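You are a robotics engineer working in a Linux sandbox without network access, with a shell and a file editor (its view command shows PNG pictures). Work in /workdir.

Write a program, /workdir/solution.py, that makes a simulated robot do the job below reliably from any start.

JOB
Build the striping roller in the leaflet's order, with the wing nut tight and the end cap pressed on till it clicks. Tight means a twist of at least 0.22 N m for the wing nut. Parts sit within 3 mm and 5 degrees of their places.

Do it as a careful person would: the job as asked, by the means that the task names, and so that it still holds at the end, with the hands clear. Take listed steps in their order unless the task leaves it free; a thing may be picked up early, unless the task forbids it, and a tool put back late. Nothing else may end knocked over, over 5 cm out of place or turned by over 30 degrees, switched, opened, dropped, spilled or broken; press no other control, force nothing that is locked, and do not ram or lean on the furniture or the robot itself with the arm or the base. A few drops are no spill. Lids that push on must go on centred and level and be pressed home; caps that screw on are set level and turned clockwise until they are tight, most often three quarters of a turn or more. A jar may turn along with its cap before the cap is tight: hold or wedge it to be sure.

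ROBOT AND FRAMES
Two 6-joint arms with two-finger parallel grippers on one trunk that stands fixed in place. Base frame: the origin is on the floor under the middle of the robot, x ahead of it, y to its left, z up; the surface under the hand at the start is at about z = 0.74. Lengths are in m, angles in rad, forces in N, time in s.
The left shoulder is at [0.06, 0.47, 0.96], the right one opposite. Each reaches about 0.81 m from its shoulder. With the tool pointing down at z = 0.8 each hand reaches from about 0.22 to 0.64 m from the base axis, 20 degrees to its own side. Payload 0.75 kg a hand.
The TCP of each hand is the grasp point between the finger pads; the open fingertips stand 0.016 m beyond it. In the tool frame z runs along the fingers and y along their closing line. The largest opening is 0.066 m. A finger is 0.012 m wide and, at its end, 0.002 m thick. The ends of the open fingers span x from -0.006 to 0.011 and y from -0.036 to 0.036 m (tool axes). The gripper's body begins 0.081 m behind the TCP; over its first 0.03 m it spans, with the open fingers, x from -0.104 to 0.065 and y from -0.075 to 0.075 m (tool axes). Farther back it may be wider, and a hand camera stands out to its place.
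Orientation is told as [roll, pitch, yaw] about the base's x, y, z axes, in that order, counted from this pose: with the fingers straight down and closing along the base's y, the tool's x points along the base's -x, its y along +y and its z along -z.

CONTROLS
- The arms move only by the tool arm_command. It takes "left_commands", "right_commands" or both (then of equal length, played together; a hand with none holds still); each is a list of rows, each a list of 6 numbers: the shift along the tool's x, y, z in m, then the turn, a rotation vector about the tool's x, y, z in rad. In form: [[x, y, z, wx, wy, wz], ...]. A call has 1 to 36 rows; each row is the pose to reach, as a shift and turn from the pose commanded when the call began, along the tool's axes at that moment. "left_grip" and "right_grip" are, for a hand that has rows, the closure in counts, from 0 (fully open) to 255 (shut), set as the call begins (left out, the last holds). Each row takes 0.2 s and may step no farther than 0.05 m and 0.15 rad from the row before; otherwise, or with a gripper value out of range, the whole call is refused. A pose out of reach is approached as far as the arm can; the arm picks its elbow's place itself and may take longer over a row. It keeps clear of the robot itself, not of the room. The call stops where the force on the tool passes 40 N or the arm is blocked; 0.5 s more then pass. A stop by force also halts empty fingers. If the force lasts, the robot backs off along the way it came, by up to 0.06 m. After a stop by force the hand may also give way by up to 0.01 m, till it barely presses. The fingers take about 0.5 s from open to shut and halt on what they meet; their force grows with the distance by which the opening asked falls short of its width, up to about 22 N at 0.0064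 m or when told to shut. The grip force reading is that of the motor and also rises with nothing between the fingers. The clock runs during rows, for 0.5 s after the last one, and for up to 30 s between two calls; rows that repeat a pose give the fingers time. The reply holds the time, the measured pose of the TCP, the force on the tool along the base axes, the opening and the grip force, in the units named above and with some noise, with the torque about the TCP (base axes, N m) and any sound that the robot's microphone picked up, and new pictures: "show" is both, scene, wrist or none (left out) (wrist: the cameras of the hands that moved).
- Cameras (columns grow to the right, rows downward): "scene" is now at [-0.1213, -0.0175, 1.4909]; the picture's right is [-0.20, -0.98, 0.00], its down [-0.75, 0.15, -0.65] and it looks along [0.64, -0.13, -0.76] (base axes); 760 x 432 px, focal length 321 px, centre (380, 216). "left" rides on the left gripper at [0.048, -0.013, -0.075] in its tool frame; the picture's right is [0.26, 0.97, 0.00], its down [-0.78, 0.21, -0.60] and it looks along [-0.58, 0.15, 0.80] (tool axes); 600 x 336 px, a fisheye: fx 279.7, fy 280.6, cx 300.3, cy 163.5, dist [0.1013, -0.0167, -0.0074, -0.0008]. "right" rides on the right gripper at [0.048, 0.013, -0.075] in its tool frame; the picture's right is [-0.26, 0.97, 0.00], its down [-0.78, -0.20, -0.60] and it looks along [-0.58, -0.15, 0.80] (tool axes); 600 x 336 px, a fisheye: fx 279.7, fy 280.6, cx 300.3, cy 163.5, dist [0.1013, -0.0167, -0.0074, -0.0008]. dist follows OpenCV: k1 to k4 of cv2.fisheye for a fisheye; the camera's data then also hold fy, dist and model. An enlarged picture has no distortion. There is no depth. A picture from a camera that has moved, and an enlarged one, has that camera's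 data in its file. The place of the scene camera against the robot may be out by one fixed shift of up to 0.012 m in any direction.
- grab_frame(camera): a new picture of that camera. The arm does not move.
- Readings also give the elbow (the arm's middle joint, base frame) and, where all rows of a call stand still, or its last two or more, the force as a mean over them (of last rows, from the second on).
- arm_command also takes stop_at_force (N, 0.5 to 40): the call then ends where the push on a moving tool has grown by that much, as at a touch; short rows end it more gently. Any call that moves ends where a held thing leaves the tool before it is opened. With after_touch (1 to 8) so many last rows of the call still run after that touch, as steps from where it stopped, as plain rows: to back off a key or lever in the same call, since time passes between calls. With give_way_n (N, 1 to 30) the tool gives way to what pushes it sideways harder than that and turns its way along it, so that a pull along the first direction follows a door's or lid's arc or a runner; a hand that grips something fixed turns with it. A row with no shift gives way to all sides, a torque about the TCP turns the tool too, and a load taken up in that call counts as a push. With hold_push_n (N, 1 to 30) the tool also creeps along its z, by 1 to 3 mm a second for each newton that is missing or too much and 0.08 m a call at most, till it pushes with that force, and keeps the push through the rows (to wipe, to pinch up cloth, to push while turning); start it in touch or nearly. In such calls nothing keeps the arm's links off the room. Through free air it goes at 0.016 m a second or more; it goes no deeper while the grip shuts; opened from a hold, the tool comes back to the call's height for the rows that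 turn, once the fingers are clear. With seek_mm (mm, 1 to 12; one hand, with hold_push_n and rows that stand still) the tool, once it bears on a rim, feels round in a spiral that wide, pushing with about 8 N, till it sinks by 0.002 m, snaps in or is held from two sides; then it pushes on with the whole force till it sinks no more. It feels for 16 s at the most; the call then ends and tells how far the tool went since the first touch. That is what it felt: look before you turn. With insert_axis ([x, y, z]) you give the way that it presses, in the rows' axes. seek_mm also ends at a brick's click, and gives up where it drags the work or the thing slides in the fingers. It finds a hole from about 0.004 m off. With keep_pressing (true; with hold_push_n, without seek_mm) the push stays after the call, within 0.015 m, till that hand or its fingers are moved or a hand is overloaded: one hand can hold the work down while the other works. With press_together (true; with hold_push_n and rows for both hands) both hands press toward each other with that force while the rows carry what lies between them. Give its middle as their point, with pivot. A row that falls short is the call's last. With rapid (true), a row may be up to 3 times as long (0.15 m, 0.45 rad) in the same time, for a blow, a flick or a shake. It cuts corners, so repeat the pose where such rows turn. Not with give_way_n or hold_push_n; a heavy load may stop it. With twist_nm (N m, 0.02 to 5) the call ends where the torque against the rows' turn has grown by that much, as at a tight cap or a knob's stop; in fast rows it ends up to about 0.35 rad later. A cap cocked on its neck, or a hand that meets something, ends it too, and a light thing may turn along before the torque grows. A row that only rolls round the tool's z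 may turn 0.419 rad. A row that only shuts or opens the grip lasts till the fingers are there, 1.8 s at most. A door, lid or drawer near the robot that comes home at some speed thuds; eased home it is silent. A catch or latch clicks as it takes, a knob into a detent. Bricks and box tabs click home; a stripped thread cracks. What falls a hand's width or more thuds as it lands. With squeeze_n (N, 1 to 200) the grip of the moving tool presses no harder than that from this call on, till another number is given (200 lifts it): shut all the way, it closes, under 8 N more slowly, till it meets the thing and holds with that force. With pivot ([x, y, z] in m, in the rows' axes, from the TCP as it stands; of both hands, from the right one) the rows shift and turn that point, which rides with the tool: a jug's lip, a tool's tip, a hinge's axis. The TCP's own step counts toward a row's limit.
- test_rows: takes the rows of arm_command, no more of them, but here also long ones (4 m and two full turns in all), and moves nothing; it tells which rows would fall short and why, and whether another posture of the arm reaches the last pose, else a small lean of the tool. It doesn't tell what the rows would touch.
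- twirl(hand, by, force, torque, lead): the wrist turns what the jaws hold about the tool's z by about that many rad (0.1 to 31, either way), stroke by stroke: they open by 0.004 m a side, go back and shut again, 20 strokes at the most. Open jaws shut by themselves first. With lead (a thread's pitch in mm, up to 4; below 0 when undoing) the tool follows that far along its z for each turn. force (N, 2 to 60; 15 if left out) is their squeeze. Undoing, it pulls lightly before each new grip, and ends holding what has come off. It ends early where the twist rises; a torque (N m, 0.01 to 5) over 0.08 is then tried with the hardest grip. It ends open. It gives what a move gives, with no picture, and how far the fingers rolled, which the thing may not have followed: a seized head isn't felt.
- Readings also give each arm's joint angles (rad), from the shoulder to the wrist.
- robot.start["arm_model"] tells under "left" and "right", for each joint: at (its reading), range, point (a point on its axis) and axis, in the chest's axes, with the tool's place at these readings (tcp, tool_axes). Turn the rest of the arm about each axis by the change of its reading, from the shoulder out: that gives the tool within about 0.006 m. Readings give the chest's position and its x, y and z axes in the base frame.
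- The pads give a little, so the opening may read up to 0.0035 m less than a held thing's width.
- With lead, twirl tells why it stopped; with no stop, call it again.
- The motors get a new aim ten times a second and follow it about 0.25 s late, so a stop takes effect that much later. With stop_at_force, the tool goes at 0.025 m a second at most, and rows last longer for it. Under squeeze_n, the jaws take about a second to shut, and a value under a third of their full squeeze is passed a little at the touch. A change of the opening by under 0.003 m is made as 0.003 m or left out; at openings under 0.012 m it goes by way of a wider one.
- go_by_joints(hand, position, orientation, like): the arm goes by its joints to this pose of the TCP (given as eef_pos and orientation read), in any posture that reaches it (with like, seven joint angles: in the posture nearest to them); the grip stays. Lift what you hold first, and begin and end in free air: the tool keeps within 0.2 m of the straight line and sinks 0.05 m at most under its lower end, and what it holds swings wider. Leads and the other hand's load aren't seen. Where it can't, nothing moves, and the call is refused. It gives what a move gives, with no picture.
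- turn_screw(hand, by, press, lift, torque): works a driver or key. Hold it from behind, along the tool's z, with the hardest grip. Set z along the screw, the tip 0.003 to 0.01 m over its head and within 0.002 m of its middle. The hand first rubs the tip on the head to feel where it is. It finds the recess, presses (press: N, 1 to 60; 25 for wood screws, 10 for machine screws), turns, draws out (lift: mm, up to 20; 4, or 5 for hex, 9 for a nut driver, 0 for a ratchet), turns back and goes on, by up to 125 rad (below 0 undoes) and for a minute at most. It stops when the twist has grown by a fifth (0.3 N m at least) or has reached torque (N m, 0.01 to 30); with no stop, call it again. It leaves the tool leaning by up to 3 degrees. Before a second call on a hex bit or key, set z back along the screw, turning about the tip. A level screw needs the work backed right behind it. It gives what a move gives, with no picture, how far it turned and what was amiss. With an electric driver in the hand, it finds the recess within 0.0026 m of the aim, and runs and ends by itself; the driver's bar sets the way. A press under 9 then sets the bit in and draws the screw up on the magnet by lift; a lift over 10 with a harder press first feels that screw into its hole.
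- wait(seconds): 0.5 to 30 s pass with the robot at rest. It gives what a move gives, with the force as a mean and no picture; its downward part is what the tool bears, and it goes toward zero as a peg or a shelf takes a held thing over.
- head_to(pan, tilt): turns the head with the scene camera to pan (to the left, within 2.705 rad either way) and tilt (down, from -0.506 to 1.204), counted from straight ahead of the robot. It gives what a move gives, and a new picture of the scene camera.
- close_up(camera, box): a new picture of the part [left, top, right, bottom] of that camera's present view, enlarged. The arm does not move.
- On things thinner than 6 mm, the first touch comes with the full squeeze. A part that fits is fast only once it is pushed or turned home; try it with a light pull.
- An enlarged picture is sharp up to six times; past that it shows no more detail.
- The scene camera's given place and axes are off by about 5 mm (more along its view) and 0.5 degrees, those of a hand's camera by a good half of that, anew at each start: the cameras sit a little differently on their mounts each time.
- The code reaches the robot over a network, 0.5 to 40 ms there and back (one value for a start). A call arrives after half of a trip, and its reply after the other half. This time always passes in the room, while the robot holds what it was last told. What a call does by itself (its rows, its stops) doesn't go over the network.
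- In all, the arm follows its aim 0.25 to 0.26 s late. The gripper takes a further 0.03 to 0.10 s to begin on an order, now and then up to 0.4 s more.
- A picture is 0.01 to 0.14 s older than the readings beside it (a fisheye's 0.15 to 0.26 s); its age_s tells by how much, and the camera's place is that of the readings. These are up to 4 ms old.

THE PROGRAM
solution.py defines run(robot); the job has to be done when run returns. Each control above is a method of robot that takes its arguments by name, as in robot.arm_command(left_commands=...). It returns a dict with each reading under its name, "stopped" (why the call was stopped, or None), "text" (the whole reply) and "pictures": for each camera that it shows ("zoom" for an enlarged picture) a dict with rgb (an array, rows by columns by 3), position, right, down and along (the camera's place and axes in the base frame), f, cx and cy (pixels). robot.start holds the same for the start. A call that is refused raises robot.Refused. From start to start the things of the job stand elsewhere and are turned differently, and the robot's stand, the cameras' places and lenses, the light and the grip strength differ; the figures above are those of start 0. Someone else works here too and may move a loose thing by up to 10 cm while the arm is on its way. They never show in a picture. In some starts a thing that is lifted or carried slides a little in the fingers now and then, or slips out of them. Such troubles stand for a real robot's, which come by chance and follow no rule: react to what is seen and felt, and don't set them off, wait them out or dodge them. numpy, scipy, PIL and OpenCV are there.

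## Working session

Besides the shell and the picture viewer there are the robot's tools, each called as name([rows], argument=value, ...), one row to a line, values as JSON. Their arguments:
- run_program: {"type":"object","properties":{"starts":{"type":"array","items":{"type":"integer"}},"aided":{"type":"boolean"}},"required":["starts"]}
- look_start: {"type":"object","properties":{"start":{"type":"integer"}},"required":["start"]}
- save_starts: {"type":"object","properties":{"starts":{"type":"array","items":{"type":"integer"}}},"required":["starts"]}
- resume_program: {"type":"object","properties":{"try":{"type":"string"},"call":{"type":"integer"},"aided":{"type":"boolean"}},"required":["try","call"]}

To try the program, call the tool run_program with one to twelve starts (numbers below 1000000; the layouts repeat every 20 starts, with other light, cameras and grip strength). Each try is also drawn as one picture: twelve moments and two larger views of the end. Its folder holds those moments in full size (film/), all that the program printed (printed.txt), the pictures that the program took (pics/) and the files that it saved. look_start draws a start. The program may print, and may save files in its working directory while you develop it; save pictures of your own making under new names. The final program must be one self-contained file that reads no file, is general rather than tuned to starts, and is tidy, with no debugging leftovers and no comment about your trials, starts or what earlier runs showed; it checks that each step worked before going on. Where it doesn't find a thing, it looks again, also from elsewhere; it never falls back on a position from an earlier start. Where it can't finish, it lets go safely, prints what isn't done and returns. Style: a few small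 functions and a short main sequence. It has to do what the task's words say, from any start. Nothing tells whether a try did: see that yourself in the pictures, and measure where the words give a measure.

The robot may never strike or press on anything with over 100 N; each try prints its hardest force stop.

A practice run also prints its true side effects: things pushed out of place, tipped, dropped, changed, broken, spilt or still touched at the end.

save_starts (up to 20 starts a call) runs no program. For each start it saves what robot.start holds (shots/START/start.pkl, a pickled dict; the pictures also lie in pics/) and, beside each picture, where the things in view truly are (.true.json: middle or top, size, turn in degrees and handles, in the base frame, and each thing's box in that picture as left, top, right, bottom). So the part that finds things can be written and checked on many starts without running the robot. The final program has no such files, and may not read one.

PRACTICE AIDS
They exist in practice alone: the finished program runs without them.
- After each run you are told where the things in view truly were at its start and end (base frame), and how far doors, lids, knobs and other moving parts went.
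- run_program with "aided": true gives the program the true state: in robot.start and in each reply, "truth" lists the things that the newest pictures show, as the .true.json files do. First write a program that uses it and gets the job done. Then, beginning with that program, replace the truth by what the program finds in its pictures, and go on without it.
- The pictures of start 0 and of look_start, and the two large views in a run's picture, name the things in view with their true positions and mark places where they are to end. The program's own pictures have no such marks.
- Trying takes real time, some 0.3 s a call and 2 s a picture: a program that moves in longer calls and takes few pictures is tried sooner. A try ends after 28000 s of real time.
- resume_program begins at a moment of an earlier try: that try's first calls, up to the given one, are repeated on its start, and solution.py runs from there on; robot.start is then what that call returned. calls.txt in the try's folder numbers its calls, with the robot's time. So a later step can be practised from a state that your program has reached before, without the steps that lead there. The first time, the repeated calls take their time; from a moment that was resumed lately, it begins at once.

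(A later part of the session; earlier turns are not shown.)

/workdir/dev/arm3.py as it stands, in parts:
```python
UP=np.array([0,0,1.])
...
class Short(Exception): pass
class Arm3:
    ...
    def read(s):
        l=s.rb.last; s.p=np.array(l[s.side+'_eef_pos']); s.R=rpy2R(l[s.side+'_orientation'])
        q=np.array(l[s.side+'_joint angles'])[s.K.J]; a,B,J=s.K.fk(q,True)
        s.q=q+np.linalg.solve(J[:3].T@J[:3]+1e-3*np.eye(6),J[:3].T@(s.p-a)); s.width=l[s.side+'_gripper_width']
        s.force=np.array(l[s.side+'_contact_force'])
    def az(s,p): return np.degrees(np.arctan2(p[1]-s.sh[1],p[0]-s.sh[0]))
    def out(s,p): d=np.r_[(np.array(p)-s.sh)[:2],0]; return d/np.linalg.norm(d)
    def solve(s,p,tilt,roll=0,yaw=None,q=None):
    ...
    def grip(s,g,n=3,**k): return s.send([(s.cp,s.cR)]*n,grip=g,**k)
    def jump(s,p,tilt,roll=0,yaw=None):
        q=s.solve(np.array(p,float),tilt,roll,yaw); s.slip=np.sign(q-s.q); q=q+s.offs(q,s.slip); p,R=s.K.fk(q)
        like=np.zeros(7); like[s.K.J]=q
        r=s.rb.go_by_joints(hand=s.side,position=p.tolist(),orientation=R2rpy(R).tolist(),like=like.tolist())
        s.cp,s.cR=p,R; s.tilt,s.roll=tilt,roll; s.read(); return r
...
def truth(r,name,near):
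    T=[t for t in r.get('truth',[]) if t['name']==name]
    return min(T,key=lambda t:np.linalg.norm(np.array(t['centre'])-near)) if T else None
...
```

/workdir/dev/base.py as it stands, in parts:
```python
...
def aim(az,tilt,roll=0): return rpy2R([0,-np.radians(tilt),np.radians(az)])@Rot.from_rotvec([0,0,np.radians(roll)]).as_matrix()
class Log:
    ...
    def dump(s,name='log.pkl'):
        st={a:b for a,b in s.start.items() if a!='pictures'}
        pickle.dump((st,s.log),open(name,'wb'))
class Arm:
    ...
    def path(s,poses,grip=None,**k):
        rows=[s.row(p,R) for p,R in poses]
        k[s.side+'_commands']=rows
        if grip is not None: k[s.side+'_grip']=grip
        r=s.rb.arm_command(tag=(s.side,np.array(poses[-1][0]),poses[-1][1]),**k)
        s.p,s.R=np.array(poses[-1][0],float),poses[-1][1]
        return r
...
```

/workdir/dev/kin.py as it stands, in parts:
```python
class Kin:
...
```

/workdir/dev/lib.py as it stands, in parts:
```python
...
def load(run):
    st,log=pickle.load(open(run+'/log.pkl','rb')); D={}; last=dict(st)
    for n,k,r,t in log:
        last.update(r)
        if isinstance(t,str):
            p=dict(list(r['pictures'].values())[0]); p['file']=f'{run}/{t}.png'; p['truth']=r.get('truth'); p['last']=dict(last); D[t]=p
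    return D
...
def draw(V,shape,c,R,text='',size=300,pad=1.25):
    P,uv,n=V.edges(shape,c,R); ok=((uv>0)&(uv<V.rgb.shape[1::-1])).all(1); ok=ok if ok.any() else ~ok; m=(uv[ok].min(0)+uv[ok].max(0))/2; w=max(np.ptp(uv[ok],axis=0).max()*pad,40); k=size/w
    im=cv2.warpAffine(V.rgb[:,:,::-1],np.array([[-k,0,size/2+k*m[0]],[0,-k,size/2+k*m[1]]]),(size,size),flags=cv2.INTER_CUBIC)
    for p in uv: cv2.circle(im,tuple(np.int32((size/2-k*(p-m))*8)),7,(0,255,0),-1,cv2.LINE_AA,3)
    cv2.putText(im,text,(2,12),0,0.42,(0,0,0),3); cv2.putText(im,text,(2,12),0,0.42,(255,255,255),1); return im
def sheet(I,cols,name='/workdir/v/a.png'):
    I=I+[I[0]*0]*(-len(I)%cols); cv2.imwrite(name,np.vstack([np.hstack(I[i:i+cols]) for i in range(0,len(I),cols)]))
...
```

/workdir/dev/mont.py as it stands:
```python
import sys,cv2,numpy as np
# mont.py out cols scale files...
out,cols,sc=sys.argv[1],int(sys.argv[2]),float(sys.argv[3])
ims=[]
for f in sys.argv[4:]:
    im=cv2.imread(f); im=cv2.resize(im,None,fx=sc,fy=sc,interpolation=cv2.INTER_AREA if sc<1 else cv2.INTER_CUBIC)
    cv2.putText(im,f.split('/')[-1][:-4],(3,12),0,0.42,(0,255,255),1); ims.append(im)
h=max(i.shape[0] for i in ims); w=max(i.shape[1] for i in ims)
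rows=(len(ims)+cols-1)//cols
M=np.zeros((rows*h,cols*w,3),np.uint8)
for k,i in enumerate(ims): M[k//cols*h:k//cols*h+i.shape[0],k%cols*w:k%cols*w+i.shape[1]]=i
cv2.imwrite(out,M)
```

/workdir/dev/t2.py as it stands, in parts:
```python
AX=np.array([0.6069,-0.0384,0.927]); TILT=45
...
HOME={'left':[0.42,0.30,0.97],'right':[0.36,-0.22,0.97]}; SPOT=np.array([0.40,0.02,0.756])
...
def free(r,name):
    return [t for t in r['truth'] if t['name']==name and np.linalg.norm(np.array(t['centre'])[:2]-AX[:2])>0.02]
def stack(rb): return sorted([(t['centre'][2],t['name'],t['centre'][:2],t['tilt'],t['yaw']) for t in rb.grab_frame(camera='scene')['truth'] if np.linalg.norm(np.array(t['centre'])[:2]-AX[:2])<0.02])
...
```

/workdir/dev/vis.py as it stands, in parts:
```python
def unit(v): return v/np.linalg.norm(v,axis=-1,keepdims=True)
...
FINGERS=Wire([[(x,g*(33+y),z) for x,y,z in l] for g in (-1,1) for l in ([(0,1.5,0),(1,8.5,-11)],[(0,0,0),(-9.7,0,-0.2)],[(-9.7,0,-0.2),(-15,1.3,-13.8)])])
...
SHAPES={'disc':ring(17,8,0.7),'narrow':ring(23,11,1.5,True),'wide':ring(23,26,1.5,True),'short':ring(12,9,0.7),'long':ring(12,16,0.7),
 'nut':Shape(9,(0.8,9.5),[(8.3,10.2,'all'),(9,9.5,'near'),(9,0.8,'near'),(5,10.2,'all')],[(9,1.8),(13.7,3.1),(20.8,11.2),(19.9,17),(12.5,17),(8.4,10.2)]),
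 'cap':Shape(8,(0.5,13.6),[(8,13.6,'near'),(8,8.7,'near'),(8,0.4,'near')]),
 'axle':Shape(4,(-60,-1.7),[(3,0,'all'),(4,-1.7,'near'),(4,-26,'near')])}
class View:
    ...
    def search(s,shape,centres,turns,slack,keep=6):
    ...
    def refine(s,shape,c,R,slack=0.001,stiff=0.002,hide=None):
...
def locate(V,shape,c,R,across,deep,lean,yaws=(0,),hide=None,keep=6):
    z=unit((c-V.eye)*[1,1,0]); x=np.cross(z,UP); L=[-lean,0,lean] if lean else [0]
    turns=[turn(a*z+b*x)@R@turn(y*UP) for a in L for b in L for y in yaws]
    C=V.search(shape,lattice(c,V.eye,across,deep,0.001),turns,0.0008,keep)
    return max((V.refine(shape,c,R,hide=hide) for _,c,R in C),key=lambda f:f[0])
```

```bash
cd /workdir; ls runs/017_start0 runs/017_start0/pics | head -40; cat runs/017_start0/calls.txt | cut -c1-150 | head -8; du -sh runs; df -h . | tail -1; python3 - <<'E'
import pickle,numpy as np
s=pickle.load(open('shots/0/start.pkl','rb'))
print(s.keys()); print(s['arm_model']['right']['range']); print({k:v for k,v in s['pictures']['right'].items() if k!='rgb'})
print(s['arm_model']['right'])
E
cat dev/e10.py; cat runs/017_start0/pics/*zoom*.json | head -c 700
```

```text
runs/017_start0:
calls.txt
film
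film.png
left0.png
left170.png
left90.png
log.pkl
pics
printed.txt
right0.png
right170.png
right90.png
solution.py

runs/017_start0/pics:
000_left.json
000_left.png
000_right.json
000_right.png
000_scene.json
000_scene.png
004_zoom.json
004_zoom.png
007_zoom.json
007_zoom.png
009_zoom.json
009_zoom.png
011_zoom.json
011_zoom.png
014_zoom.json
014_zoom.png
016_zoom.json
016_zoom.png
1 1.4 s go_by_joints
2 2.9 s go_by_joints
3 4.6 s arm_command
4 4.6 s close_up
5 6.6 s arm_command
6 6.6 s close_up
7 8.5 s arm_command
8 8.6 s close_up
570M	runs
/dev/vda        252G  2.0G   80G   3% /
dict_keys(['stopped', 'text', 'clock', 'left_eef_pos', 'left_orientation', 'left_contact_force', 'left_wrist_torque', 'left_gripper_width', 'left_gripper_force', 'left_joint angles', 'left_elbow', 'right_eef_pos', 'right_orientation', 'right_contact_force', 'right_wrist_torque', 'right_gripper_width', 'right_gripper_force', 'right_joint angles', 'right_elbow', 'chest position', 'chest axes', 'head pan, tilt', 'pictures', 'arm_model'])
[[-3.05433, 3.05433], [-1.81514, 1.22173], [0.0, 0.0], [0.03491, 3.10669], [-3.05433, 3.05433], [-1.8326, 2.19911], [-3.05433, 3.05433]]
{'position': array([ 0.2899, -0.0868,  1.1061]), 'right': array([ 0.25  ,  0.9682, -0.0149]), 'down': array([ 0.7829, -0.193 ,  0.5914]), 'along': array([ 0.5697, -0.1595, -0.8062]), 'f': 279.7, 'cx': 300.3, 'cy': 163.5, 'fy': 280.6, 'dist': array([ 0.1013, -0.0167, -0.0074, -0.0008]), 'model': 'fisheye', 'age_s': 0.182}
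{'at': [0.92694, 0.37804, 0.0, 1.14494, 0.0007, 1.63502, 0.92118], 'range': [[-3.05433, 3.05433], [-1.81514, 1.22173], [0.0, 0.0], [0.03491, 3.10669], [-3.05433, 3.05433], [-1.8326, 2.19911], [-3.05433, 3.05433]], 'point': [[0.06, -0.47, -0.0481], [0.06, -0.47, 0.0], [0.06, -0.47, 0.0], [0.1597, -0.3372, 0.2568], [0.2796, -0.1774, 0.2664], [0.3395, -0.0975, 0.2712], [0.3385, -0.0988, 0.1665]], 'axis': [[0.0, 0.0, 1.0], [-0.7998, 0.6002, 0.0], [0.0, 0.0, 0.0], [-0.7998, 0.6002, 0.0], [0.5995, 0.7989, 0.0479], [-0.7998, 0.6002, 0.0006], [-0.0103, -0.0126, -0.9999]], 'slides': [False, False, False, False, False, False, False], 'tcp': [0.3376, -0.1, 0.0715], 'tool_axes': [[-0.9999, -0.0051, 0.0096], [-0.0052, 0.9999, -0.0126], [-0.0095, -0.0126, -0.9999]]}
def zoom(rb,name,cam,X,w,full):
    u,v=project(full,X); H,W=full['rgb'].shape[:2]; u=np.clip(u,w,W-w); v=np.clip(v,w,H-w)
    return snap(rb,name,cam,[u-w,v-w,u+w,v+w])
def main(rb):
    L=Arm3(rb,'left'); R=Arm3(rb,'right')
    R.jump([0.42,-0.42,1.0],TILT); L.jump([0.42,0.46,1.0],TILT)
    r=rb.head_to(pan=0.0,tilt=0.80); rb.scene=r['pictures']['scene']; r=snap(rb,'scene','scene'); T=r['truth']
    snap(rb,'scene2','scene',[190,105,570,321])
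    get=lambda n,near:np.array(truth(r,n,np.array(near))['centre'])
    for A,items in ((L,[('narrow foam ring',[.69,.33,0]),('short spacer',[.59,.23,0]),('end disc',[.54,.18,0]),('wing nut',[0,0,0])]),(R,[('wide foam ring',[0,0,0]),('long spacer',[.29,-.07,0]),('end disc',[.38,0,0]),('end cap',[0,0,0])])):
        for n,near in items:
            c=get(n,near); A.line(np.r_[(c-0.06*A.out(c))[:2],0.87],step=0.04); A.line(np.r_[(c-0.06*A.out(c))[:2],0.825])
            nm=A.side[0]+'_'+n.split()[0]+n.split()[1]; full=snap(rb,nm+'_full',A.side)['pictures'][A.side]; zoom(rb,nm,A.side,c,100,full); A.line(A.p+0.05*UP)
        if A is L: L.line([0.42,0.46,1.0],step=0.04)
    R.line([0.45,-0.05,0.99],step=0.04); R.line(AX-0.06*R.out(AX)+0.04*UP)
    full=snap(rb,'r_axle_full','right')['pictures']['right']; zoom(rb,'r_axle','right',AX,100,full)
{"position": [0.4665, 0.2369, 0.9297], "right": [0.23, 0.973, -0.018], "down": [0.7384, -0.1625, 0.6545], "along": [0.6339, -0.1638, -0.7558], "f": 533.6, "cx": 300.6, "cy": 369.6, "age_s": 0.253}{"position": [0.4669, 0.2365, 0.9289], "right": [0.2303, 0.9729, -0.0199], "down": [0.7357, -0.1607, 0.658], "along": [0.637, -0.1662, -0.7528], "f": 533.6, "cx": 300.6, "cy": 369.6, "age_s": 0.255}{"position": [0.4664, 0.2367, 0.9271], "right": [0.2297, 0.9731, -0.0213], "down": [0.7348, -0.1591, 0.6594], "along": [0.6382, -0.1672, -0.7515], "f": 533.6, "cx": 300.6, "cy": 369.6, "age_s": 0.247}{"position": [0.3373, -0.1664, 0.9326], "right": [-0.5116, 0.8592, -0.0011], "down": [0.6904, 0.4117, 0.59
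```

```bash
cd /workdir; ls runs/013_start0/film runs/016_start0/film; python3 dev/mont.py v/a.png 2 0.8 $(ls runs/016_start0/film/* | sed -n '9p;12p') 
```

```text
runs/013_start0/film:
00_0s.png
01_6s.png
02_18s.png
03_29s.png
04_34s.png
05_47s.png
06_59s.png
07_64s.png
08_71s.png
09_83s.png
10_94s.png
11_96s.png

runs/016_start0/film:
00_0s.png
01_6s.png
02_6s.png
03_12s.png
04_18s.png
05_23s.png
06_34s.png
07_39s.png
08_45s.png
09_50s.png
10_56s.png
11_58s.png
```

View /workdir/v/a.png

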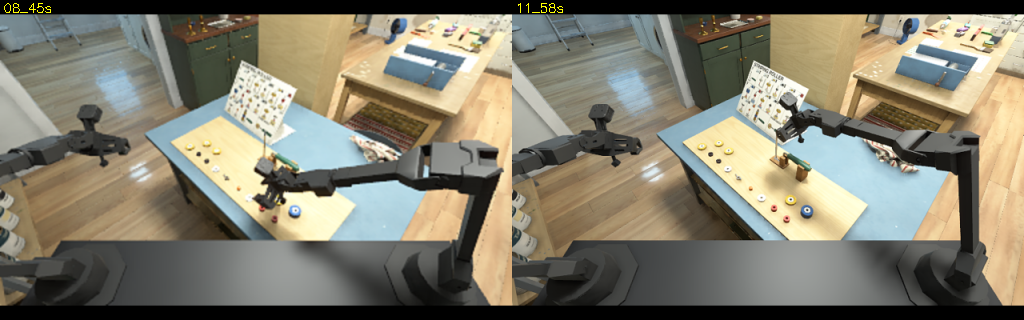

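```bash
cd /workdir; cat > dev/hand.py <<'E'
TILT=45
HEIGHT={'disc':.008,'narrow':.011,'short':.009,'long':.016,'wide':.026,'nut':0.0102,'cap':0.0136}
FITS=[]
class Hand(Arm3):
    def __init__(s,rb,side,start):
        s.rb=rb; s.side=side; s.K=Kin(start,side); s.sh=s.K.pt[1]
        s.q=s.K.at.copy(); s.read(); s.cp,s.cR=s.p.copy(),s.R.copy(); s.slip=np.zeros(6); s.bias=np.zeros(6)
        cam=start['pictures'][side]; s.cam={k:v for k,v in cam.items() if k!='rgb'}; s.size=np.array(cam['rgb'].shape[1::-1])
        s.mount=(cam['position']-s.p)@s.R; s.lens=np.array([cam['right'],cam['down'],cam['along']])@s.R
        s.corner=np.array([0.005,0,0.016]); s.aimed=s.p.copy()
    def __getstate__(s): return {k:v for k,v in s.__dict__.items() if k!='rb'}
    @property
    def tip(s): return s.p+s.R@s.corner
    @property
    def eye(s): return s.p+s.R@s.mount
    def line(s,p,*a,**k):
        s.aimed=np.array(p,float); return super().line(p,*a,**k)
    def nudge(s,e,**k): return s.line(s.aimed+e,**k)
    def view(s,X,half):
        x,y,z=d=s.lens@((X-s.eye)@s.R); c=s.cam; r=np.hypot(x,y); t=np.arctan2(r,z); t*=np.polyval(np.r_[c['dist'][::-1],1],t*t)
        w=np.clip(c['f']*half/np.linalg.norm(d),50,s.size[1]/2); m=np.clip([c['cx']+c['f']*t*x/r,c['cy']+c['fy']*t*y/r],w,s.size-w)
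        V=View(s.rb.close_up(camera=s.side,box=np.r_[m-w,m+w].tolist())['pictures']['zoom']); V.n=len(s.rb.log); return V
    def calibrate(s):
        V=View(s.rb.close_up(camera=s.side,box=[165,0,435,270])['pictures']['zoom']); V.n=len(s.rb.log)
        a=np.arange(-0.008,0.0081,0.001); C=s.tip+np.stack(np.meshgrid(a,a,a),-1).reshape(-1,3)@s.R.T
        f=max((V.refine(FINGERS,c,R,stiff=0.3) for _,c,R in V.search(FINGERS,C,[s.R],0.0008)),key=lambda f:f[0])
        s.corner=(f[1]-s.p)@s.R; FITS.append((V.n,'fingers',f)); print(s.side,'fingers',round(f[0],2),s.corner*1000)
    def attitude(s,a,b):
        """Tilt and roll that turn the direction a, which rides with the tool, to b."""
        w=np.degrees(np.cross(a,b)); o=s.out(s.p)
        return s.tilt-w@np.cross(UP,o),s.roll+w@o/np.sin(np.radians(s.tilt))
    def bring(s,point,target,tilt=None,roll=None,**k):
        tilt=s.tilt if tilt is None else tilt; roll=s.roll if roll is None else roll
        return s.line(target-aim(s.az(target),tilt,roll)@((point-s.p)@s.R),tilt,roll,**k)
    def travel(s,p,z,tilt=TILT,roll=0):
        z=max(z,p[2])
        if s.p[2]<z-0.01: s.line(np.r_[s.p[:2],z])
        s.line(np.r_[p[:2],z],tilt,roll,step=0.04)
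        if z>p[2]: s.line(p)
def find(V,kind,c,R,across,deep,lean=0,yaws=(0,),hide=None):
    f=locate(V,SHAPES[kind],c,R,across,deep,lean,yaws,hide); FITS.append((V.n,kind,f)); return f
def pick(A,kind,guess,tilt=TILT):
    o=A.out(guess); A.travel(guess-0.06*o+0.075*UP,0.87,tilt)
    yaws=np.radians(np.arange(0,180,10)) if kind=='nut' else (0,)
    sc,c,R=find(A.view(guess,0.065),kind,guess,np.eye(3),0.035,0.035,0.07,yaws); print('  far',A.side,kind,round(sc,2),(c-guess)*1000,R[:,2])
    low=max(0.0015,HEIGHT[kind]/2-0.005); t=np.radians(tilt)
    for gap in (0.035,0.014,0):
        up=R[:,2]; goal=c+up*(low+gap)+0.005*np.cos(2*t)*o
        A.bring(A.tip,goal,*(A.attitude(A.R@[-np.sin(t),0,-np.cos(t)],up) if gap else (None,None)))
        sc,c,R=find(A.view(c+0.005*UP,SHAPES[kind].r*1.3+0.012),kind,c,R,0.008,0.008); print('  near',round(sc,2),(A.tip-c)@np.array([o,np.cross(UP,o),UP]).T*1000,R[:,2])
    for k in range(2):
        e=c+R[:,2]*low+0.005*np.cos(2*t)*o-A.tip
        if np.abs(e).max()<0.0012: break
        A.nudge(e)
    A.grip(255,5); foot=(c-A.p)@A.R; Rt=A.R.T@R; z=A.p[2]; A.line(A.p+0.05*UP)
    c=A.p+A.R@foot; sc,c,R=find(A.view(c+0.005*UP,SHAPES[kind].r*1.3+0.008),kind,c,A.R@Rt,0.005,0.005,0.05)
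    print('  held',round(sc,2),A.width,(A.tip-c)@np.array([o,np.cross(UP,o),UP]).T*1000,R[:,2],tr(A.rb,kind,A.p))
    A.held=((c-A.p)@A.R,A.R.T@R); A.floor=z
    return A.width>0.005
def held(A): return A.p+A.R@A.held[0],A.R@A.held[1]
def put(A,spot):
    A.travel(np.r_[spot[:2],A.floor+0.025],0.85,A.tilt,A.roll)
    for k in range(14):
        A.nudge(-0.004*UP)
        if A.p[2]-A.aimed[2]>0.004: break
    print('  put',k,A.p[2]-A.floor)
    A.line(A.p); A.grip(0,4); A.line(A.p+0.07*UP)
NAMES={'disc':'end disc','narrow':'narrow foam ring','wide':'wide foam ring','short':'short spacer','long':'long spacer','nut':'wing nut','cap':'end cap'}
TH={'disc':.008,'narrow':.011,'short':.009,'long':.016,'wide':.026,'nut':0.017,'cap':0.016}
def tr(rb,kind,near):
    t=truth(rb.last,NAMES[kind],near); return t and (t['centre'],t['tilt'],t['yaw'])
def basis(A): o=A.out(AX); return np.array([o,np.cross(UP,o),UP])
def post(L,up=0.0):
    L.travel(AX-0.15*L.out(AX)+up*UP,0.90)
    f=find(L.view(AX-0.02*UP,0.06),'axle',AX,np.eye(3),0.035,0.035,0.06)
    f=find(L.view(f[1]-0.015*UP,0.03),'axle',f[1],f[2],0.003,0.01); print('  post',round(f[0],2),(f[1]-AX)*1000,f[2][:,2]); return f[1:]
def mis(R,L,kind,axR,axL,partL):
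    """Where the axle's tip is from the part's foot."""
    c,Q=held(R); h=SHAPES[kind].r*1.3+0.008
    V=R.view(c-0.005*UP,max(h,0.03)); f1=find(V,kind,c,Q,0.002,0.002); R.held=((f1[1]-R.p)@R.R,R.R.T@f1[2])
    a1=find(V,'axle',*axR,0.006,0.006,hide=lambda X:behind(V,X,*f1[1:],kind))
    W=L.view(axL[0],0.035); guess=axL[0]+f1[1]-a1[1]
    f2=find(W,kind,guess,axL[1]@a1[2].T@f1[2],0.006,0.008,0.05); a2=find(W,'axle',*axL,0.003,0.003,hide=lambda X:behind(W,X,*f2[1:],kind))
    x1,x2=(unit(np.cross(UP,c-v.eye)) for v,c in ((V,a1[1]),(W,a2[1])))
    return f1,a1,f2,a2,x1,x2
def behind(V,X,c,R,kind):
    a=(X-c)@R; e=(V.eye-c)@R; t=np.linspace(0,0.4,30)[:,None,None]; P=a+(e-a)*t
    return ((np.hypot(P[...,0],P[...,1])<SHAPES[kind].r+0.001)&(P[...,2]>-0.001)&(P[...,2]<HEIGHT[kind]+0.001)).any(0)
def thread(R,L,kind,axL,depth=0.016):
    B=basis(R); R.travel(AX-0.02*B[0]+0.045*UP,0.97)
    c,Q=held(R); V=R.view(AX-0.005*UP,0.06); a=find(V,'axle',AX,np.eye(3),0.035,0.035,0.07,hide=lambda X:behind(V,X,c,Q,kind)); axR=a[1:]
    print('  axle',round(a[0],2),B@(a[1]-AX)*1000,B@a[2][:,2],B@Q[:,2])
    R.bring(c,a[1]+0.014*UP,*R.attitude(Q[:,2],unit(a[2][:,2]-B[0]*(B[0]@(a[2][:,2]-axL[1][:,2]))*0)))
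    for k in range(16):
        f1,a1,f2,a2,x1,x2=mis(R,L,kind,axR,axL,None); axR=a1[1:]
        d1,d2=a1[1]-f1[1],a2[1]-f2[1]; u1,u2=a1[2][:,2],a2[2][:,2]
        gap=-d2@u2; x1=unit(x1-u1*(x1@u1)); x2=unit(x2-u2*(x2@u2))
        M=np.array([x1[:2],x2[:2]]); e=np.r_[np.linalg.solve(M,[d1@x1,d2@x2]),0]; lean=np.r_[np.linalg.solve(M,[(u1-f1[2][:,2])@x1,(u2-f2[2][:,2])@x2]),0]
        t=truth(R.rb.last,NAMES[kind],AX)
        print('  ',k,np.round([f1[0],a1[0],f2[0],a2[0]],2),'e',np.round(B[:2]@e*1000,1),'gap %.1f'%(gap*1000),'mono',np.round(B@d1*1000,1),'lean',np.round(np.degrees(B[:2]@lean),1),'true',t and (np.round(B@(AX-t['centre']+TH[kind]/2*UP)*1000,1),t['tilt']))
        if gap<-0.003: break
        if gap>0.007 and np.linalg.norm(lean)>0.015:
            R.bring(f1[1],f1[1]+e-(gap-0.008)*u1,*R.attitude(UP,unit(UP+lean)))
        elif np.linalg.norm(e)>0.0008 or gap>0.005 or gap<0.0005: R.nudge(e-(gap-0.003)*u1) if gap>0.0005 else (R.line(R.p+0.004*u1))
        else: R.nudge(-(gap+0.007)*u1,step=0.003)
    else: raise Short('thread')
    if depth: R.nudge(-depth*u1,step=0.004)
def letgo(A):
    A.grip(0,4); A.line(A.p-0.04*A.out(AX)+0.05*UP); print('  let go',stack(A.rb)[-1:])
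def fetch(R,L,kind):
    for k in range(5):
        T=free(R.rb.grab_frame(camera='scene'),NAMES[kind])
        if not T: R.travel(np.array(HOME['right']),0.97); continue
        c=np.array(min(T,key=lambda t:np.linalg.norm(np.array(t['centre'])-R.sh))['centre'])-TH[kind]/2*UP
        if np.linalg.norm((c-R.sh)[:2])>0.70:
            R.travel(np.array(HOME['right']),0.97); L.posted=None
            if pick(L,kind,c): put(L,SPOT)
            else: L.grip(0)
            L.travel(AX-0.15*L.out(AX)+0.1*np.cross(UP,L.out(AX)),0.9); continue
        if pick(R,kind,c): return
        R.grip(0)
    raise Short('fetch')
def begin(rb):
    L=Hand(rb,'left',rb.start); R=Hand(rb,'right',rb.start); L.posted=None
    R.jump([0.38,-0.14,0.86],0); R.calibrate(); R.jump(HOME['right'],TILT)
    L.jump([0.52,0.22,0.86],5); L.calibrate(); L.jump([0.45,0.2,0.92],TILT)
    rb.scene=rb.head_to(pan=0.0,tilt=0.8)['pictures']['scene']
    return L,R
def run(robot):
    rb=Log(robot)
    try: main(rb)
    except Short as e: print('SHORT',str(e)[-400:])
    finally: rb.dump(); pickle.dump(FITS,open('fits.pkl','wb'))
E
cat > dev/e12.py <<'E'
def main(rb):
    L,R=begin(rb)
    for kind,up in (('disc',0.0),('narrow',0.04),('short',0.08)):
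        print(kind); fetch(R,L,kind); axL=post(L,up); thread(R,L,kind,axL); letgo(R)
E
cat > dev/b.sh <<'E'
cd /workdir/dev; cat base.py kin.py arm3.py vis.py t2.py hand.py "$@" > ../solution.py; python3 -c "exec(open('../solution.py').read())"
E
cat > dev/fits.py <<'E'
exec(open('/workdir/dev/lib.py').read())
import json
def pic(run,n):
    f=glob.glob(f'{run}/pics/{n:03d}_*.json')[0]; p=json.load(open(f)); p['file']=f[:-5]+'.png'; return view(p)
if __name__=='__main__':
    run=sys.argv[1]; F=pickle.load(open(run+'/fits.pkl','rb')); sel=eval('np.r_[%s]'%sys.argv[2]); size=int(sys.argv[3]) if len(sys.argv)>3 else 200
    print(len(F)); sheet([draw(pic(run,F[i][0]),SHAPES.get(F[i][1],FINGERS),*F[i][2][1:3],f'{i} #{F[i][0]} {F[i][1]} {F[i][2][0]:.2f}',size,1.5) for i in sel if i<len(F)],1400//size)
E
sh dev/b.sh e12.py
```

```text
(no output)
```

run_program(starts=[1], aided=true)

```text
start 1: the program ran to its end; ended at 69 s after 71 calls; force stops 0; side effects: striper narrow2 is still touched; picture: runs/018_start1/film.png
truly, at the start (base frame, m): end disc middle [0.541, 0.181, 0.756], turned -135.0 degrees; narrow foam ring middle [0.658, 0.191, 0.757], turned -135.0 degrees; short spacer middle [0.59, 0.23, 0.756], turned -135.0 degrees; narrow foam ring middle [0.714, 0.248, 0.757], turned -135.0 degrees; long spacer middle [0.336, -0.025, 0.76], turned -135.0 degrees; wide foam ring middle [0.318, -0.148, 0.765], turned -135.0 degrees; long spacer middle [0.29, -0.071, 0.76], turned -135.0 degrees; narrow foam ring middle [0.375, -0.092, 0.757], turned -135.0 degrees; short spacer middle [0.636, 0.276, 0.756], turned -135.0 degrees; narrow foam ring middle [0.689, 0.329, 0.757], turned -135.0 degrees; end disc middle [0.385,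 0.025, 0.756], turned -135.0 degrees; wing nut middle [0.488, 0.127, 0.76], turned -135.0 degrees; end cap middle [0.431, 0.071, 0.76], turned -135.0 degrees; roller frame middle [0.541, -0.102, 0.84], turned -135.0 degrees; roller parts board middle [0.544, 0.021, 0.789], turned -135.0 degrees
truly, at the end (base frame, m): end disc middle [0.541, 0.181, 0.756], turned -135.0 degrees; narrow foam ring middle [0.658, 0.191, 0.757], turned -135.0 degrees; short spacer middle [0.59, 0.23, 0.756], turned -135.0 degrees; narrow foam ring middle [0.714, 0.248, 0.757], turned -135.0 degrees; long spacer middle [0.336, -0.025, 0.76], turned -135.0 degrees; wide foam ring middle [0.318, -0.148, 0.765], turned -135.0 degrees; long spacer middle [0.29, -0.071, 0.76], turned -135.0 degrees; narrow foam ring middle [0.591, -0.044, 0.954], turned -143.0 degrees; short spacer middle [0.636, 0.276, 0.756], turned -135.0 degrees; narrow foam ring middle [0.689, 0.329, 0.757], turned -135.0 degrees; end disc middle [0.626, 0.015, 0.756], turned 122.0 degrees; wing nut middle [0.488, 0.127, 0.76], turned -135.0 degrees; end cap middle [0.431, 0.071, 0.76], turned -135.0 degrees; roller frame middle [0.541, -0.103, 0.84], turned -135.0 degrees; roller parts board middle [0.544, 0.021, 0.789], turned -135.0 degrees; striping roller leaflet middle [1.005, 0.007, 0.873], turned -145.0 degrees
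right fingers 0.84 [ 7.0368 -2.4643 14.7393]
left fingers 0.86 [ 3.7728  1.1572 18.2038]
disc
  far right disc 0.74 [ 12.0463 -12.8365   4.8764] [ 0.0671 -0.0679  0.9954]
  near 0.77 [-2.8025 -8.0154 33.7876] [ 0.0713 -0.0701  0.995 ]
  near 0.75 [-1.3622  2.2403 13.5699] [ 0.0694 -0.0682  0.9953]
  near 0.7 [-1.3841  0.5022  0.1753] [ 0.0678 -0.0684  0.9954]
  held 0.71 0.032 [-1.3179  0.2867  0.5763] [ 0.0696 -0.0711  0.995 ] ([0.385, 0.025, 0.806], 0, -137.0)
  post 0.75 [ 18.8993  13.7818 -15.2778] [ 0.1346 -0.026   0.9906]
  axle 0.66 [ 38.7405  -9.8289 -31.0148] [-0.0177 -0.1194  0.9927] [-0.0019  0.0032  1.    ]
   0 [0.26 0.48 0.24 0.51] e [-14.7  -0.6] gap 13.8 mono [-22.2   3.1 -16.4] lean [2.4 0.5] true (array([-44.2,  -2.6,   7. ]), 19)
   1 [0.28 0.29 0.32 0.66] e [ 4.9 -0.1] gap 11.1 mono [ -3.3   3.3 -12.5] lean [-7.3 -2.8] true (array([-28.1,   0. ,  13. ]), 23)
   2 [0.34 0.38 0.22 0.71] e [-2.8 -7.1] gap -0.2 mono [-8.3 -4.7 -3.4] lean [-4.3  0.2] true (array([-34.2,  -2.8,  18. ]), 17)
   3 [0.36 0.47 0.21 0.65] e [-12.9  -6. ] gap 7.3 mono [ -9.6  -5.8 -10. ] lean [-11.8   2.9] true (array([-33.7,  -0.6,  16. ]), 17)
   4 [0.47 0.53 0.2  0.61] e [-7.5  1.6] gap -2.1 mono [-14.3   3.3  -0.9] lean [-18.3   3.5] true (array([-19.7,   1. ,  15. ]), 5)
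   5 [0.46 0.65 0.4  0.52] e [-19.8   5.8] gap -12.1 mono [-16.    3.6   7.9] lean [-5.4  2. ] true (array([-17.7,   2. ,  13. ]), 5)
   >> 47 ['heard: thud']
  let go []
narrow
  far right narrow 0.8 [ 10.5367 -14.7072   4.8982] [ 0.0548 -0.0657  0.9963]
  near 0.78 [-3.6276 -6.5519 33.5113] [ 0.0564 -0.0707  0.9959]
  near 0.72 [-0.5359  1.3498 14.4722] [ 0.0526 -0.0676  0.9963]
  near 0.29 [-5.633  -0.9941  0.9558] [ 0.0366 -0.0546  0.9978]
  held 0.75 0.0446 [ 5.4528 -0.4291  1.8276] [ 0.0477 -0.0663  0.9967] ([0.377, -0.093, 0.808], 1, -135.0)
  post 0.86 [ 15.4744  10.4367 -15.5621] [0.0841 0.0112 0.9964]
  axle 0.67 [ 36.0354 -10.621  -28.4891] [ 0.027  -0.133   0.9907] [0.0068 0.0054 1.    ]
SHORT [ 0.642  -0.0237  0.9298] 43.82944359799792 [0.6543 1.1699 0.2273 0.     0.9802 0.1949]
```

```bash
cd /workdir; python3 dev/fits.py runs/018_start1 "2:14,34:42" 200; mv v/a.png v/b.png; ls runs/018_start1/pics | tr '\n' ' ' | cut -c1-900
```

```text
42
000_left.json 000_left.png 000_right.json 000_right.png 000_scene.json 000_scene.png 002_zoom.json 002_zoom.png 005_zoom.json 005_zoom.png 008_scene.json 008_scene.png 009_scene.json 009_scene.png 012_zoom.json 012_zoom.png 015_zoom.json 015_zoom.png 017_zoom.json 017_zoom.png 019_zoom.json 019_zoom.png 024_zoom.json 024_zoom.png 026_zoom.json 026_zoom.png 027_zoom.json 027_zoom.png 031_zoom.json 031_zoom.png 033_zoom.json 033_zoom.png 034_zoom.json 034_zoom.png 037_zoom.json 037_zoom.png 038_zoom.json 038_zoom.png 040_zoom.json 040_zoom.png 041_zoom.json 041_zoom.png 043_zoom.json 043_zoom.png 044_zoom.json 044_zoom.png 046_zoom.json 046_zoom.png 047_zoom.json 047_zoom.png 050_zoom.json 050_zoom.png 051_zoom.json 051_zoom.png 056_scene.json 056_scene.png 057_scene.json 057_scene.png 060_zoom.json 060_zoom.png 063_zoom.json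 063_zoom.png 065_zoom.json 065_zoom.png 067_zoom.json 067_zoom.pTraceback (most recent call last):
  File "/workdir/dev/fits.py", line 7, in <module>
    print(len(F)); sheet([draw(pic(run,F[i][0]),SHAPES.get(F[i][1],FINGERS),*F[i][2][1:3],f'{i} #{F[i][0]} {F[i][1]} {F[i][2][0]:.2f}',size,1.5) for i in sel if i<len(F)],1400//size)
                               ~~~^^^^^^^^^^^^^
  File "/workdir/dev/fits.py", line 4, in pic
    f=glob.glob(f'{run}/pics/{n:03d}_*.json')[0]; p=json.load(open(f)); p['file']=f[:-5]+'.png'; return view(p)
      ~~~~~~~~~~~~~~~~~~~~~~~~~~~~~~~~~~~~~~~^^^
IndexError: list index out of range
```

View /workdir/v/b.png

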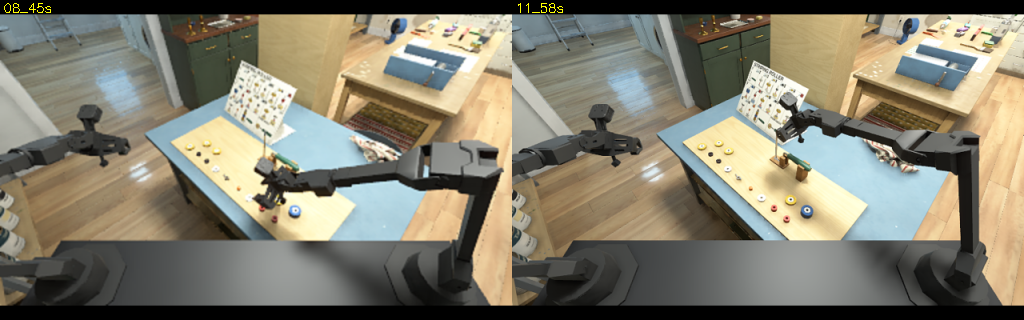

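```bash
cd /workdir; ls runs/018_start1/pics | tail -4; python3 - <<'E'
import pickle
F=pickle.load(open('runs/018_start1/fits.pkl','rb')); print([f[0] for f in F])
E
grep -n close_up runs/018_start1/calls.txt | head -5; tail -3 runs/018_start1/calls.txt
```

```text
078_zoom.json
078_zoom.png
082_zoom.json
082_zoom.png
[2, 5, 11, 13, 15, 17, 21, 23, 24, 27, 29, 29, 30, 30, 32, 32, 33, 33, 35, 35, 36, 36, 38, 38, 39, 39, 41, 41, 42, 42, 44, 44, 45, 45, 53, 55, 57, 59, 64, 67, 68, 71]
2:2 1.5 s close_up
5:5 4.6 s close_up
11:11 11.9 s close_up
13:13 14.2 s close_up
15:15 15.6 s close_up
69 66.5 s arm_command
70 69.0 s arm_command
71 69.0 s close_up
```

```bash
cd /workdir; cat > dev/fits.py <<'E'
exec(open('/workdir/dev/lib.py').read())
import json,functools
@functools.lru_cache(None)
def index(run):
    st,log=pickle.load(open(run+'/log.pkl','rb')); files=[f for f in sorted(glob.glob(run+'/pics/*.png'),key=lambda f:int(os.path.basename(f).split('_')[0])) if '/000_' not in f]
    calls=[(i+1,p) for i,(n,k,r,t) in enumerate(log) for p in r['pictures'].values()]
    if len(files)!=len(calls): print('pics',len(files),len(calls))
    return {n:dict(p,file=f) for (n,p),f in zip(calls,files)}
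def pic(run,n): return view(dict(index(run)[n]))
if __name__=='__main__':
    run=sys.argv[1]; F=pickle.load(open(run+'/fits.pkl','rb')); sel=eval('np.r_[%s]'%sys.argv[2]); size=int(sys.argv[3]) if len(sys.argv)>3 else 200; pad=float(sys.argv[4]) if len(sys.argv)>4 else 1.5
    print(len(F)); sheet([draw(pic(run,F[i][0]),SHAPES.get(F[i][1],FINGERS),*F[i][2][1:3],f'{i} #{F[i][0]} {F[i][1]} {F[i][2][0]:.2f}',size,pad) for i in sel if i<len(F)],1400//size)
E
python3 dev/fits.py runs/018_start1 "2:14,36:42" 230
```

```text
42
```

View /workdir/v/a.png

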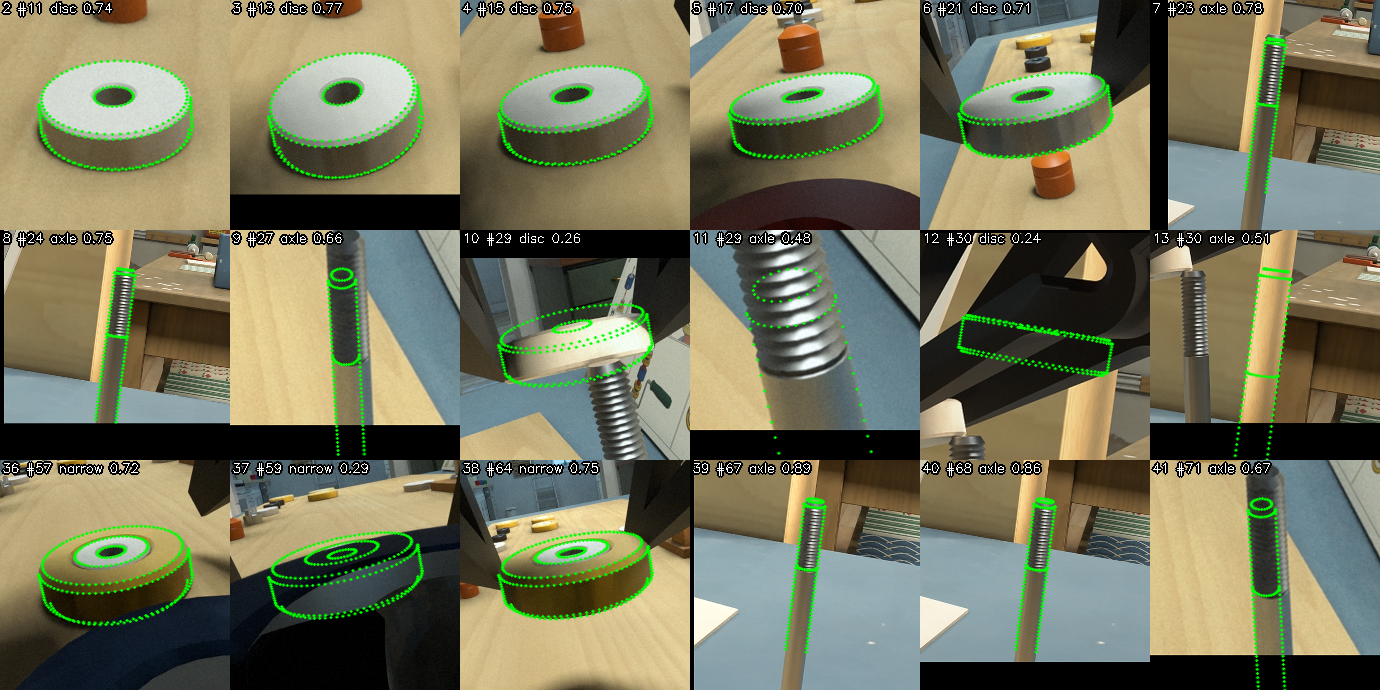

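```bash
cd /workdir; python3 - <<'E'
s=open('dev/hand.py').read()
a=s.index('def post('); b=s.index('def mis(')
s=s[:a]+'''def survey(A,stands):
    o=A.out(AX); c,Q=AX,np.eye(3)
    for k,(back,up) in enumerate(stands):
        A.travel(c-back*o+up*UP,0.90)
        if k==0: sc,c,Q=find(A.view(c-0.02*UP,0.07),'axle',c,Q,0.035,0.035,0.06)
        else: sc,c,Q=find(A.view(c-0.02*UP,0.04),'axle',c,Q,0.008,0.008)
        print('  survey',A.side,round(sc,2),basis(A)@(c-AX)*1000,basis(A)@Q[:,2])
    A.axle=c,Q; A.post=A.aimed
def post(L):
    L.travel(L.post,0.90); f=find(L.view(L.axle[0]-0.02*UP,0.04),'axle',*L.axle,0.005,0.005); print('  post',round(f[0],2),(f[1]-L.axle[0])*1000,f[2][:,2]); return f[1:]
'''+s[b:]
a=s.index('    B=basis(R); R.travel(AX-0.02'); b=s.index('    for k in range(16)')
s=s[:a]+'''    B=basis(R); axR=R.axle; R.travel(axR[0]+0.045*UP,0.97,R.tilt,R.roll)
    c,Q=held(R); R.bring(c,axR[0]+0.014*UP,*R.attitude(Q[:,2],axR[1][:,2]))
'''+s[b:]
s=s.replace("    rb.scene=rb.head_to","    survey(R,[(0.15,0.02),(0.06,0.025),(0,0.03)]); R.travel(np.array(HOME['right']),0.97)\n    rb.scene=rb.head_to")
s=s.replace("    if depth: R.nudge","    if depth: R.nudge")
s=s.replace("if gap<-0.003: break","if min(f1[0],a1[0])<0.4: raise Short('fit')\n        if gap<-0.003: break")
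open('dev/hand.py','w').write(s)
E
cat > dev/e12.py <<'E'
def main(rb):
    L,R=begin(rb)
    for kind,up in (('disc',0.0),('long',0.04),('wide',0.08)):
        print(kind); fetch(R,L,kind); survey(L,[(0.15,0.02),(0.15,up)]); thread(R,L,kind,L.axle); letgo(R)
E
sh dev/b.sh e12.py
```

```text
(no output)
```

run_program(starts=[1], aided=true)

```text
start 1: the program ran to its end; ended at 118 s after 105 calls; force stops 0; side effects: striper wide0 is still touched; picture: runs/019_start1/film.png
truly, at the start (base frame, m): end disc middle [0.541, 0.181, 0.756], turned -135.0 degrees; narrow foam ring middle [0.658, 0.191, 0.757], turned -135.0 degrees; short spacer middle [0.59, 0.23, 0.756], turned -135.0 degrees; narrow foam ring middle [0.714, 0.248, 0.757], turned -135.0 degrees; long spacer middle [0.336, -0.025, 0.76], turned -135.0 degrees; wide foam ring middle [0.318, -0.148, 0.765], turned -135.0 degrees; long spacer middle [0.29, -0.071, 0.76], turned -135.0 degrees; narrow foam ring middle [0.375, -0.092, 0.757], turned -135.0 degrees; short spacer middle [0.636, 0.276, 0.756], turned -135.0 degrees; narrow foam ring middle [0.689, 0.329, 0.757], turned -135.0 degrees; end disc middle [0.385, 0.025, 0.756], turned -135.0 degrees; wing nut middle [0.488, 0.127, 0.76], turned -135.0 degrees; end cap middle [0.431, 0.071, 0.76], turned -135.0 degrees; roller frame middle [0.541, -0.102, 0.84], turned -135.0 degrees; roller parts board middle [0.544, 0.021, 0.789], turned -135.0 degrees
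truly, at the end (base frame, m): end disc middle [0.541, 0.181, 0.756], turned -135.0 degrees; narrow foam ring middle [0.658, 0.191, 0.757], turned -135.0 degrees; short spacer middle [0.59, 0.23, 0.756], turned -135.0 degrees; narrow foam ring middle [0.714, 0.248, 0.757], turned -135.0 degrees; long spacer middle [0.704, 0.066, 0.763], turned -148.0 degrees; wide foam ring middle [0.613, -0.037, 0.96], turned -151.0 degrees; long spacer middle [0.29, -0.071, 0.76], turned -135.0 degrees; narrow foam ring middle [0.375, -0.092, 0.757], turned -135.0 degrees; short spacer middle [0.636, 0.276, 0.756], turned -135.0 degrees; narrow foam ring middle [0.689, 0.329, 0.757], turned -135.0 degrees; end disc middle [0.645, -0.009, 0.756], turned 49.0 degrees; wing nut middle [0.488, 0.127, 0.76], turned -135.0 degrees; end cap middle [0.431, 0.071, 0.76], turned -135.0 degrees; roller frame middle [0.541, -0.103, 0.84], turned -135.0 degrees; roller parts board middle [0.544, 0.021, 0.789], turned -135.0 degrees; striping roller leaflet middle [1.005, 0.007, 0.873], turned -145.0 degrees
0965  0.966 ]
  survey right 0.29 [  3.7274 -14.3977  12.321 ] [-0.1495 -0.0993  0.9838]
disc
  far right disc 0.76 [ 11.3049 -12.6721   4.8294] [ 0.0675 -0.0679  0.9954]
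  near 0.78 [-3.8033 -8.2507 33.8132] [ 0.0717 -0.0709  0.9949]
  near 0.76 [-0.5711  1.7463 14.0108] [ 0.0696 -0.0689  0.9952]
  near 0.7 [-1.359   1.2221  0.6281] [ 0.0677 -0.0678  0.9954]
  held 0.73 0.032 [-2.107   0.1961  0.1311] [ 0.0767 -0.0828  0.9936] ([0.391, 0.025, 0.807], 1, -141.0)
  survey left 0.81 [  2.5364  20.4836 -14.7058] [0.0735 0.0661 0.9951]
  survey left 0.66 [  3.0925  24.1861 -11.1198] [0.0891 0.0673 0.9937]
   0 [0.67 0.46 0.39 0.5 ] e [ 3.9 -0.1] gap 11.5 mono [ 0.9  1.3 -7.1] lean [0.3 1.5] true (array([ -6.9,   1.1, -20. ]), 7)
   1 [0.66 0.51 0.32 0.66] e [ 3.  -1.3] gap 8.4 mono [-4.3  0.8 -5.5] lean [-0.   0.1] true (array([-11.1,   0.6, -16. ]), 8)
   2 [0.66 0.48 0.38 0.5 ] e [-4.8  1.4] gap -8.3 mono [-9.5  1.3  8.7] lean [-0.7 -0.5] true (array([-15.7,   2.9, -10. ]), 7)
   >> 47 ['heard: thud']
  let go []
long
  far right long 0.71 [64.1369 27.6894  3.1022] [ 0.0652 -0.0548  0.9964]
  near 0.21 [-8.4801 -9.5341 37.0905] [0.0338 0.0019 0.9994]
  near 0.78 [ 4.3054 -5.2413 12.0432] [ 0.068  -0.0615  0.9958]
  near 0.73 [1.1228 2.7149 2.5043] [ 0.0635 -0.0685  0.9956]
  held 0.72 0.0215 [-1.1002  0.1245  1.0836] [ 0.0161 -0.0345  0.9993] ([0.335, -0.023, 0.811], 3, -138.0)
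  survey left 0.84 [  6.5719  20.6292 -16.1474] [0.0653 0.0652 0.9957]
  survey left 0.81 [  2.0897  18.7507 -12.4692] [0.0528 0.0674 0.9963]
   0 [0.65 0.41 0.34 0.62] e [-8.4  3. ] gap -1.9 mono [-13.9   4.1  -0. ] lean [ 0.2 -0.1] true (array([ -5.5,   1.3, -21. ]), 8)
   1 [0.67 0.42 0.39 0.77] e [-7.8  3. ] gap -3.5 mono [-10.2   3.4   0.5] lean [-0.4  0.5] true (array([ -4.7,   0.7, -24. ]), 8)
   >> 79 ['heard: thud']
  let go []
wide
  far right wide 0.81 [ 11.5992 -15.732    4.1727] [ 0.0497 -0.0602  0.997 ]
  near 0.82 [-4.7241 -6.6041 39.9015] [ 0.0482 -0.0637  0.9968]
  near 0.81 [-2.5332  1.4702 21.1258] [ 0.0466 -0.0603  0.9971]
  near 0.79 [-2.7967  1.599   6.8862] [ 0.0435 -0.0581  0.9974]
  held 0.81 0.0446 [ 1.027  -0.2456  7.5667] [ 0.0384 -0.0636  0.9972] ([0.323, -0.15, 0.817], 1, -135.0)
  survey left 0.85 [  5.9702  20.5527 -15.9109] [0.0676 0.0652 0.9956]
  survey left 0.9 [  1.2591  14.3107 -12.7006] [0.0701 0.07   0.9951]
   0 [0.79 0.4  0.28 0.82] e [9.4 0.9] gap 19.7 mono [ 13.9   2.3 -17.8] lean [-7.6  1.4] true (array([ -5.7,   2.7, -20. ]), 7)
SHORT fit
```

```bash
cd /workdir; head -6 runs/019_start1/printed.txt; python3 dev/fits.py runs/019_start1 "2:5,10:19,31:37,46:52" 230 1.8
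```

```text
right fingers 0.84 [ 7.0368 -2.4643 14.7393]
left fingers 0.86 [ 3.7982  1.2629 18.2408]
  survey right 0.71 [ -3.7701 -24.4068   3.3802] [-0.1897 -0.0876  0.9779]
  survey right 0.37 [ -9.3454 -21.004   11.3303] [-0.2399 -0.0965  0.966 ]
  survey right 0.29 [  3.7274 -14.3977  12.321 ] [-0.1495 -0.0993  0.9838]
disc
50
```

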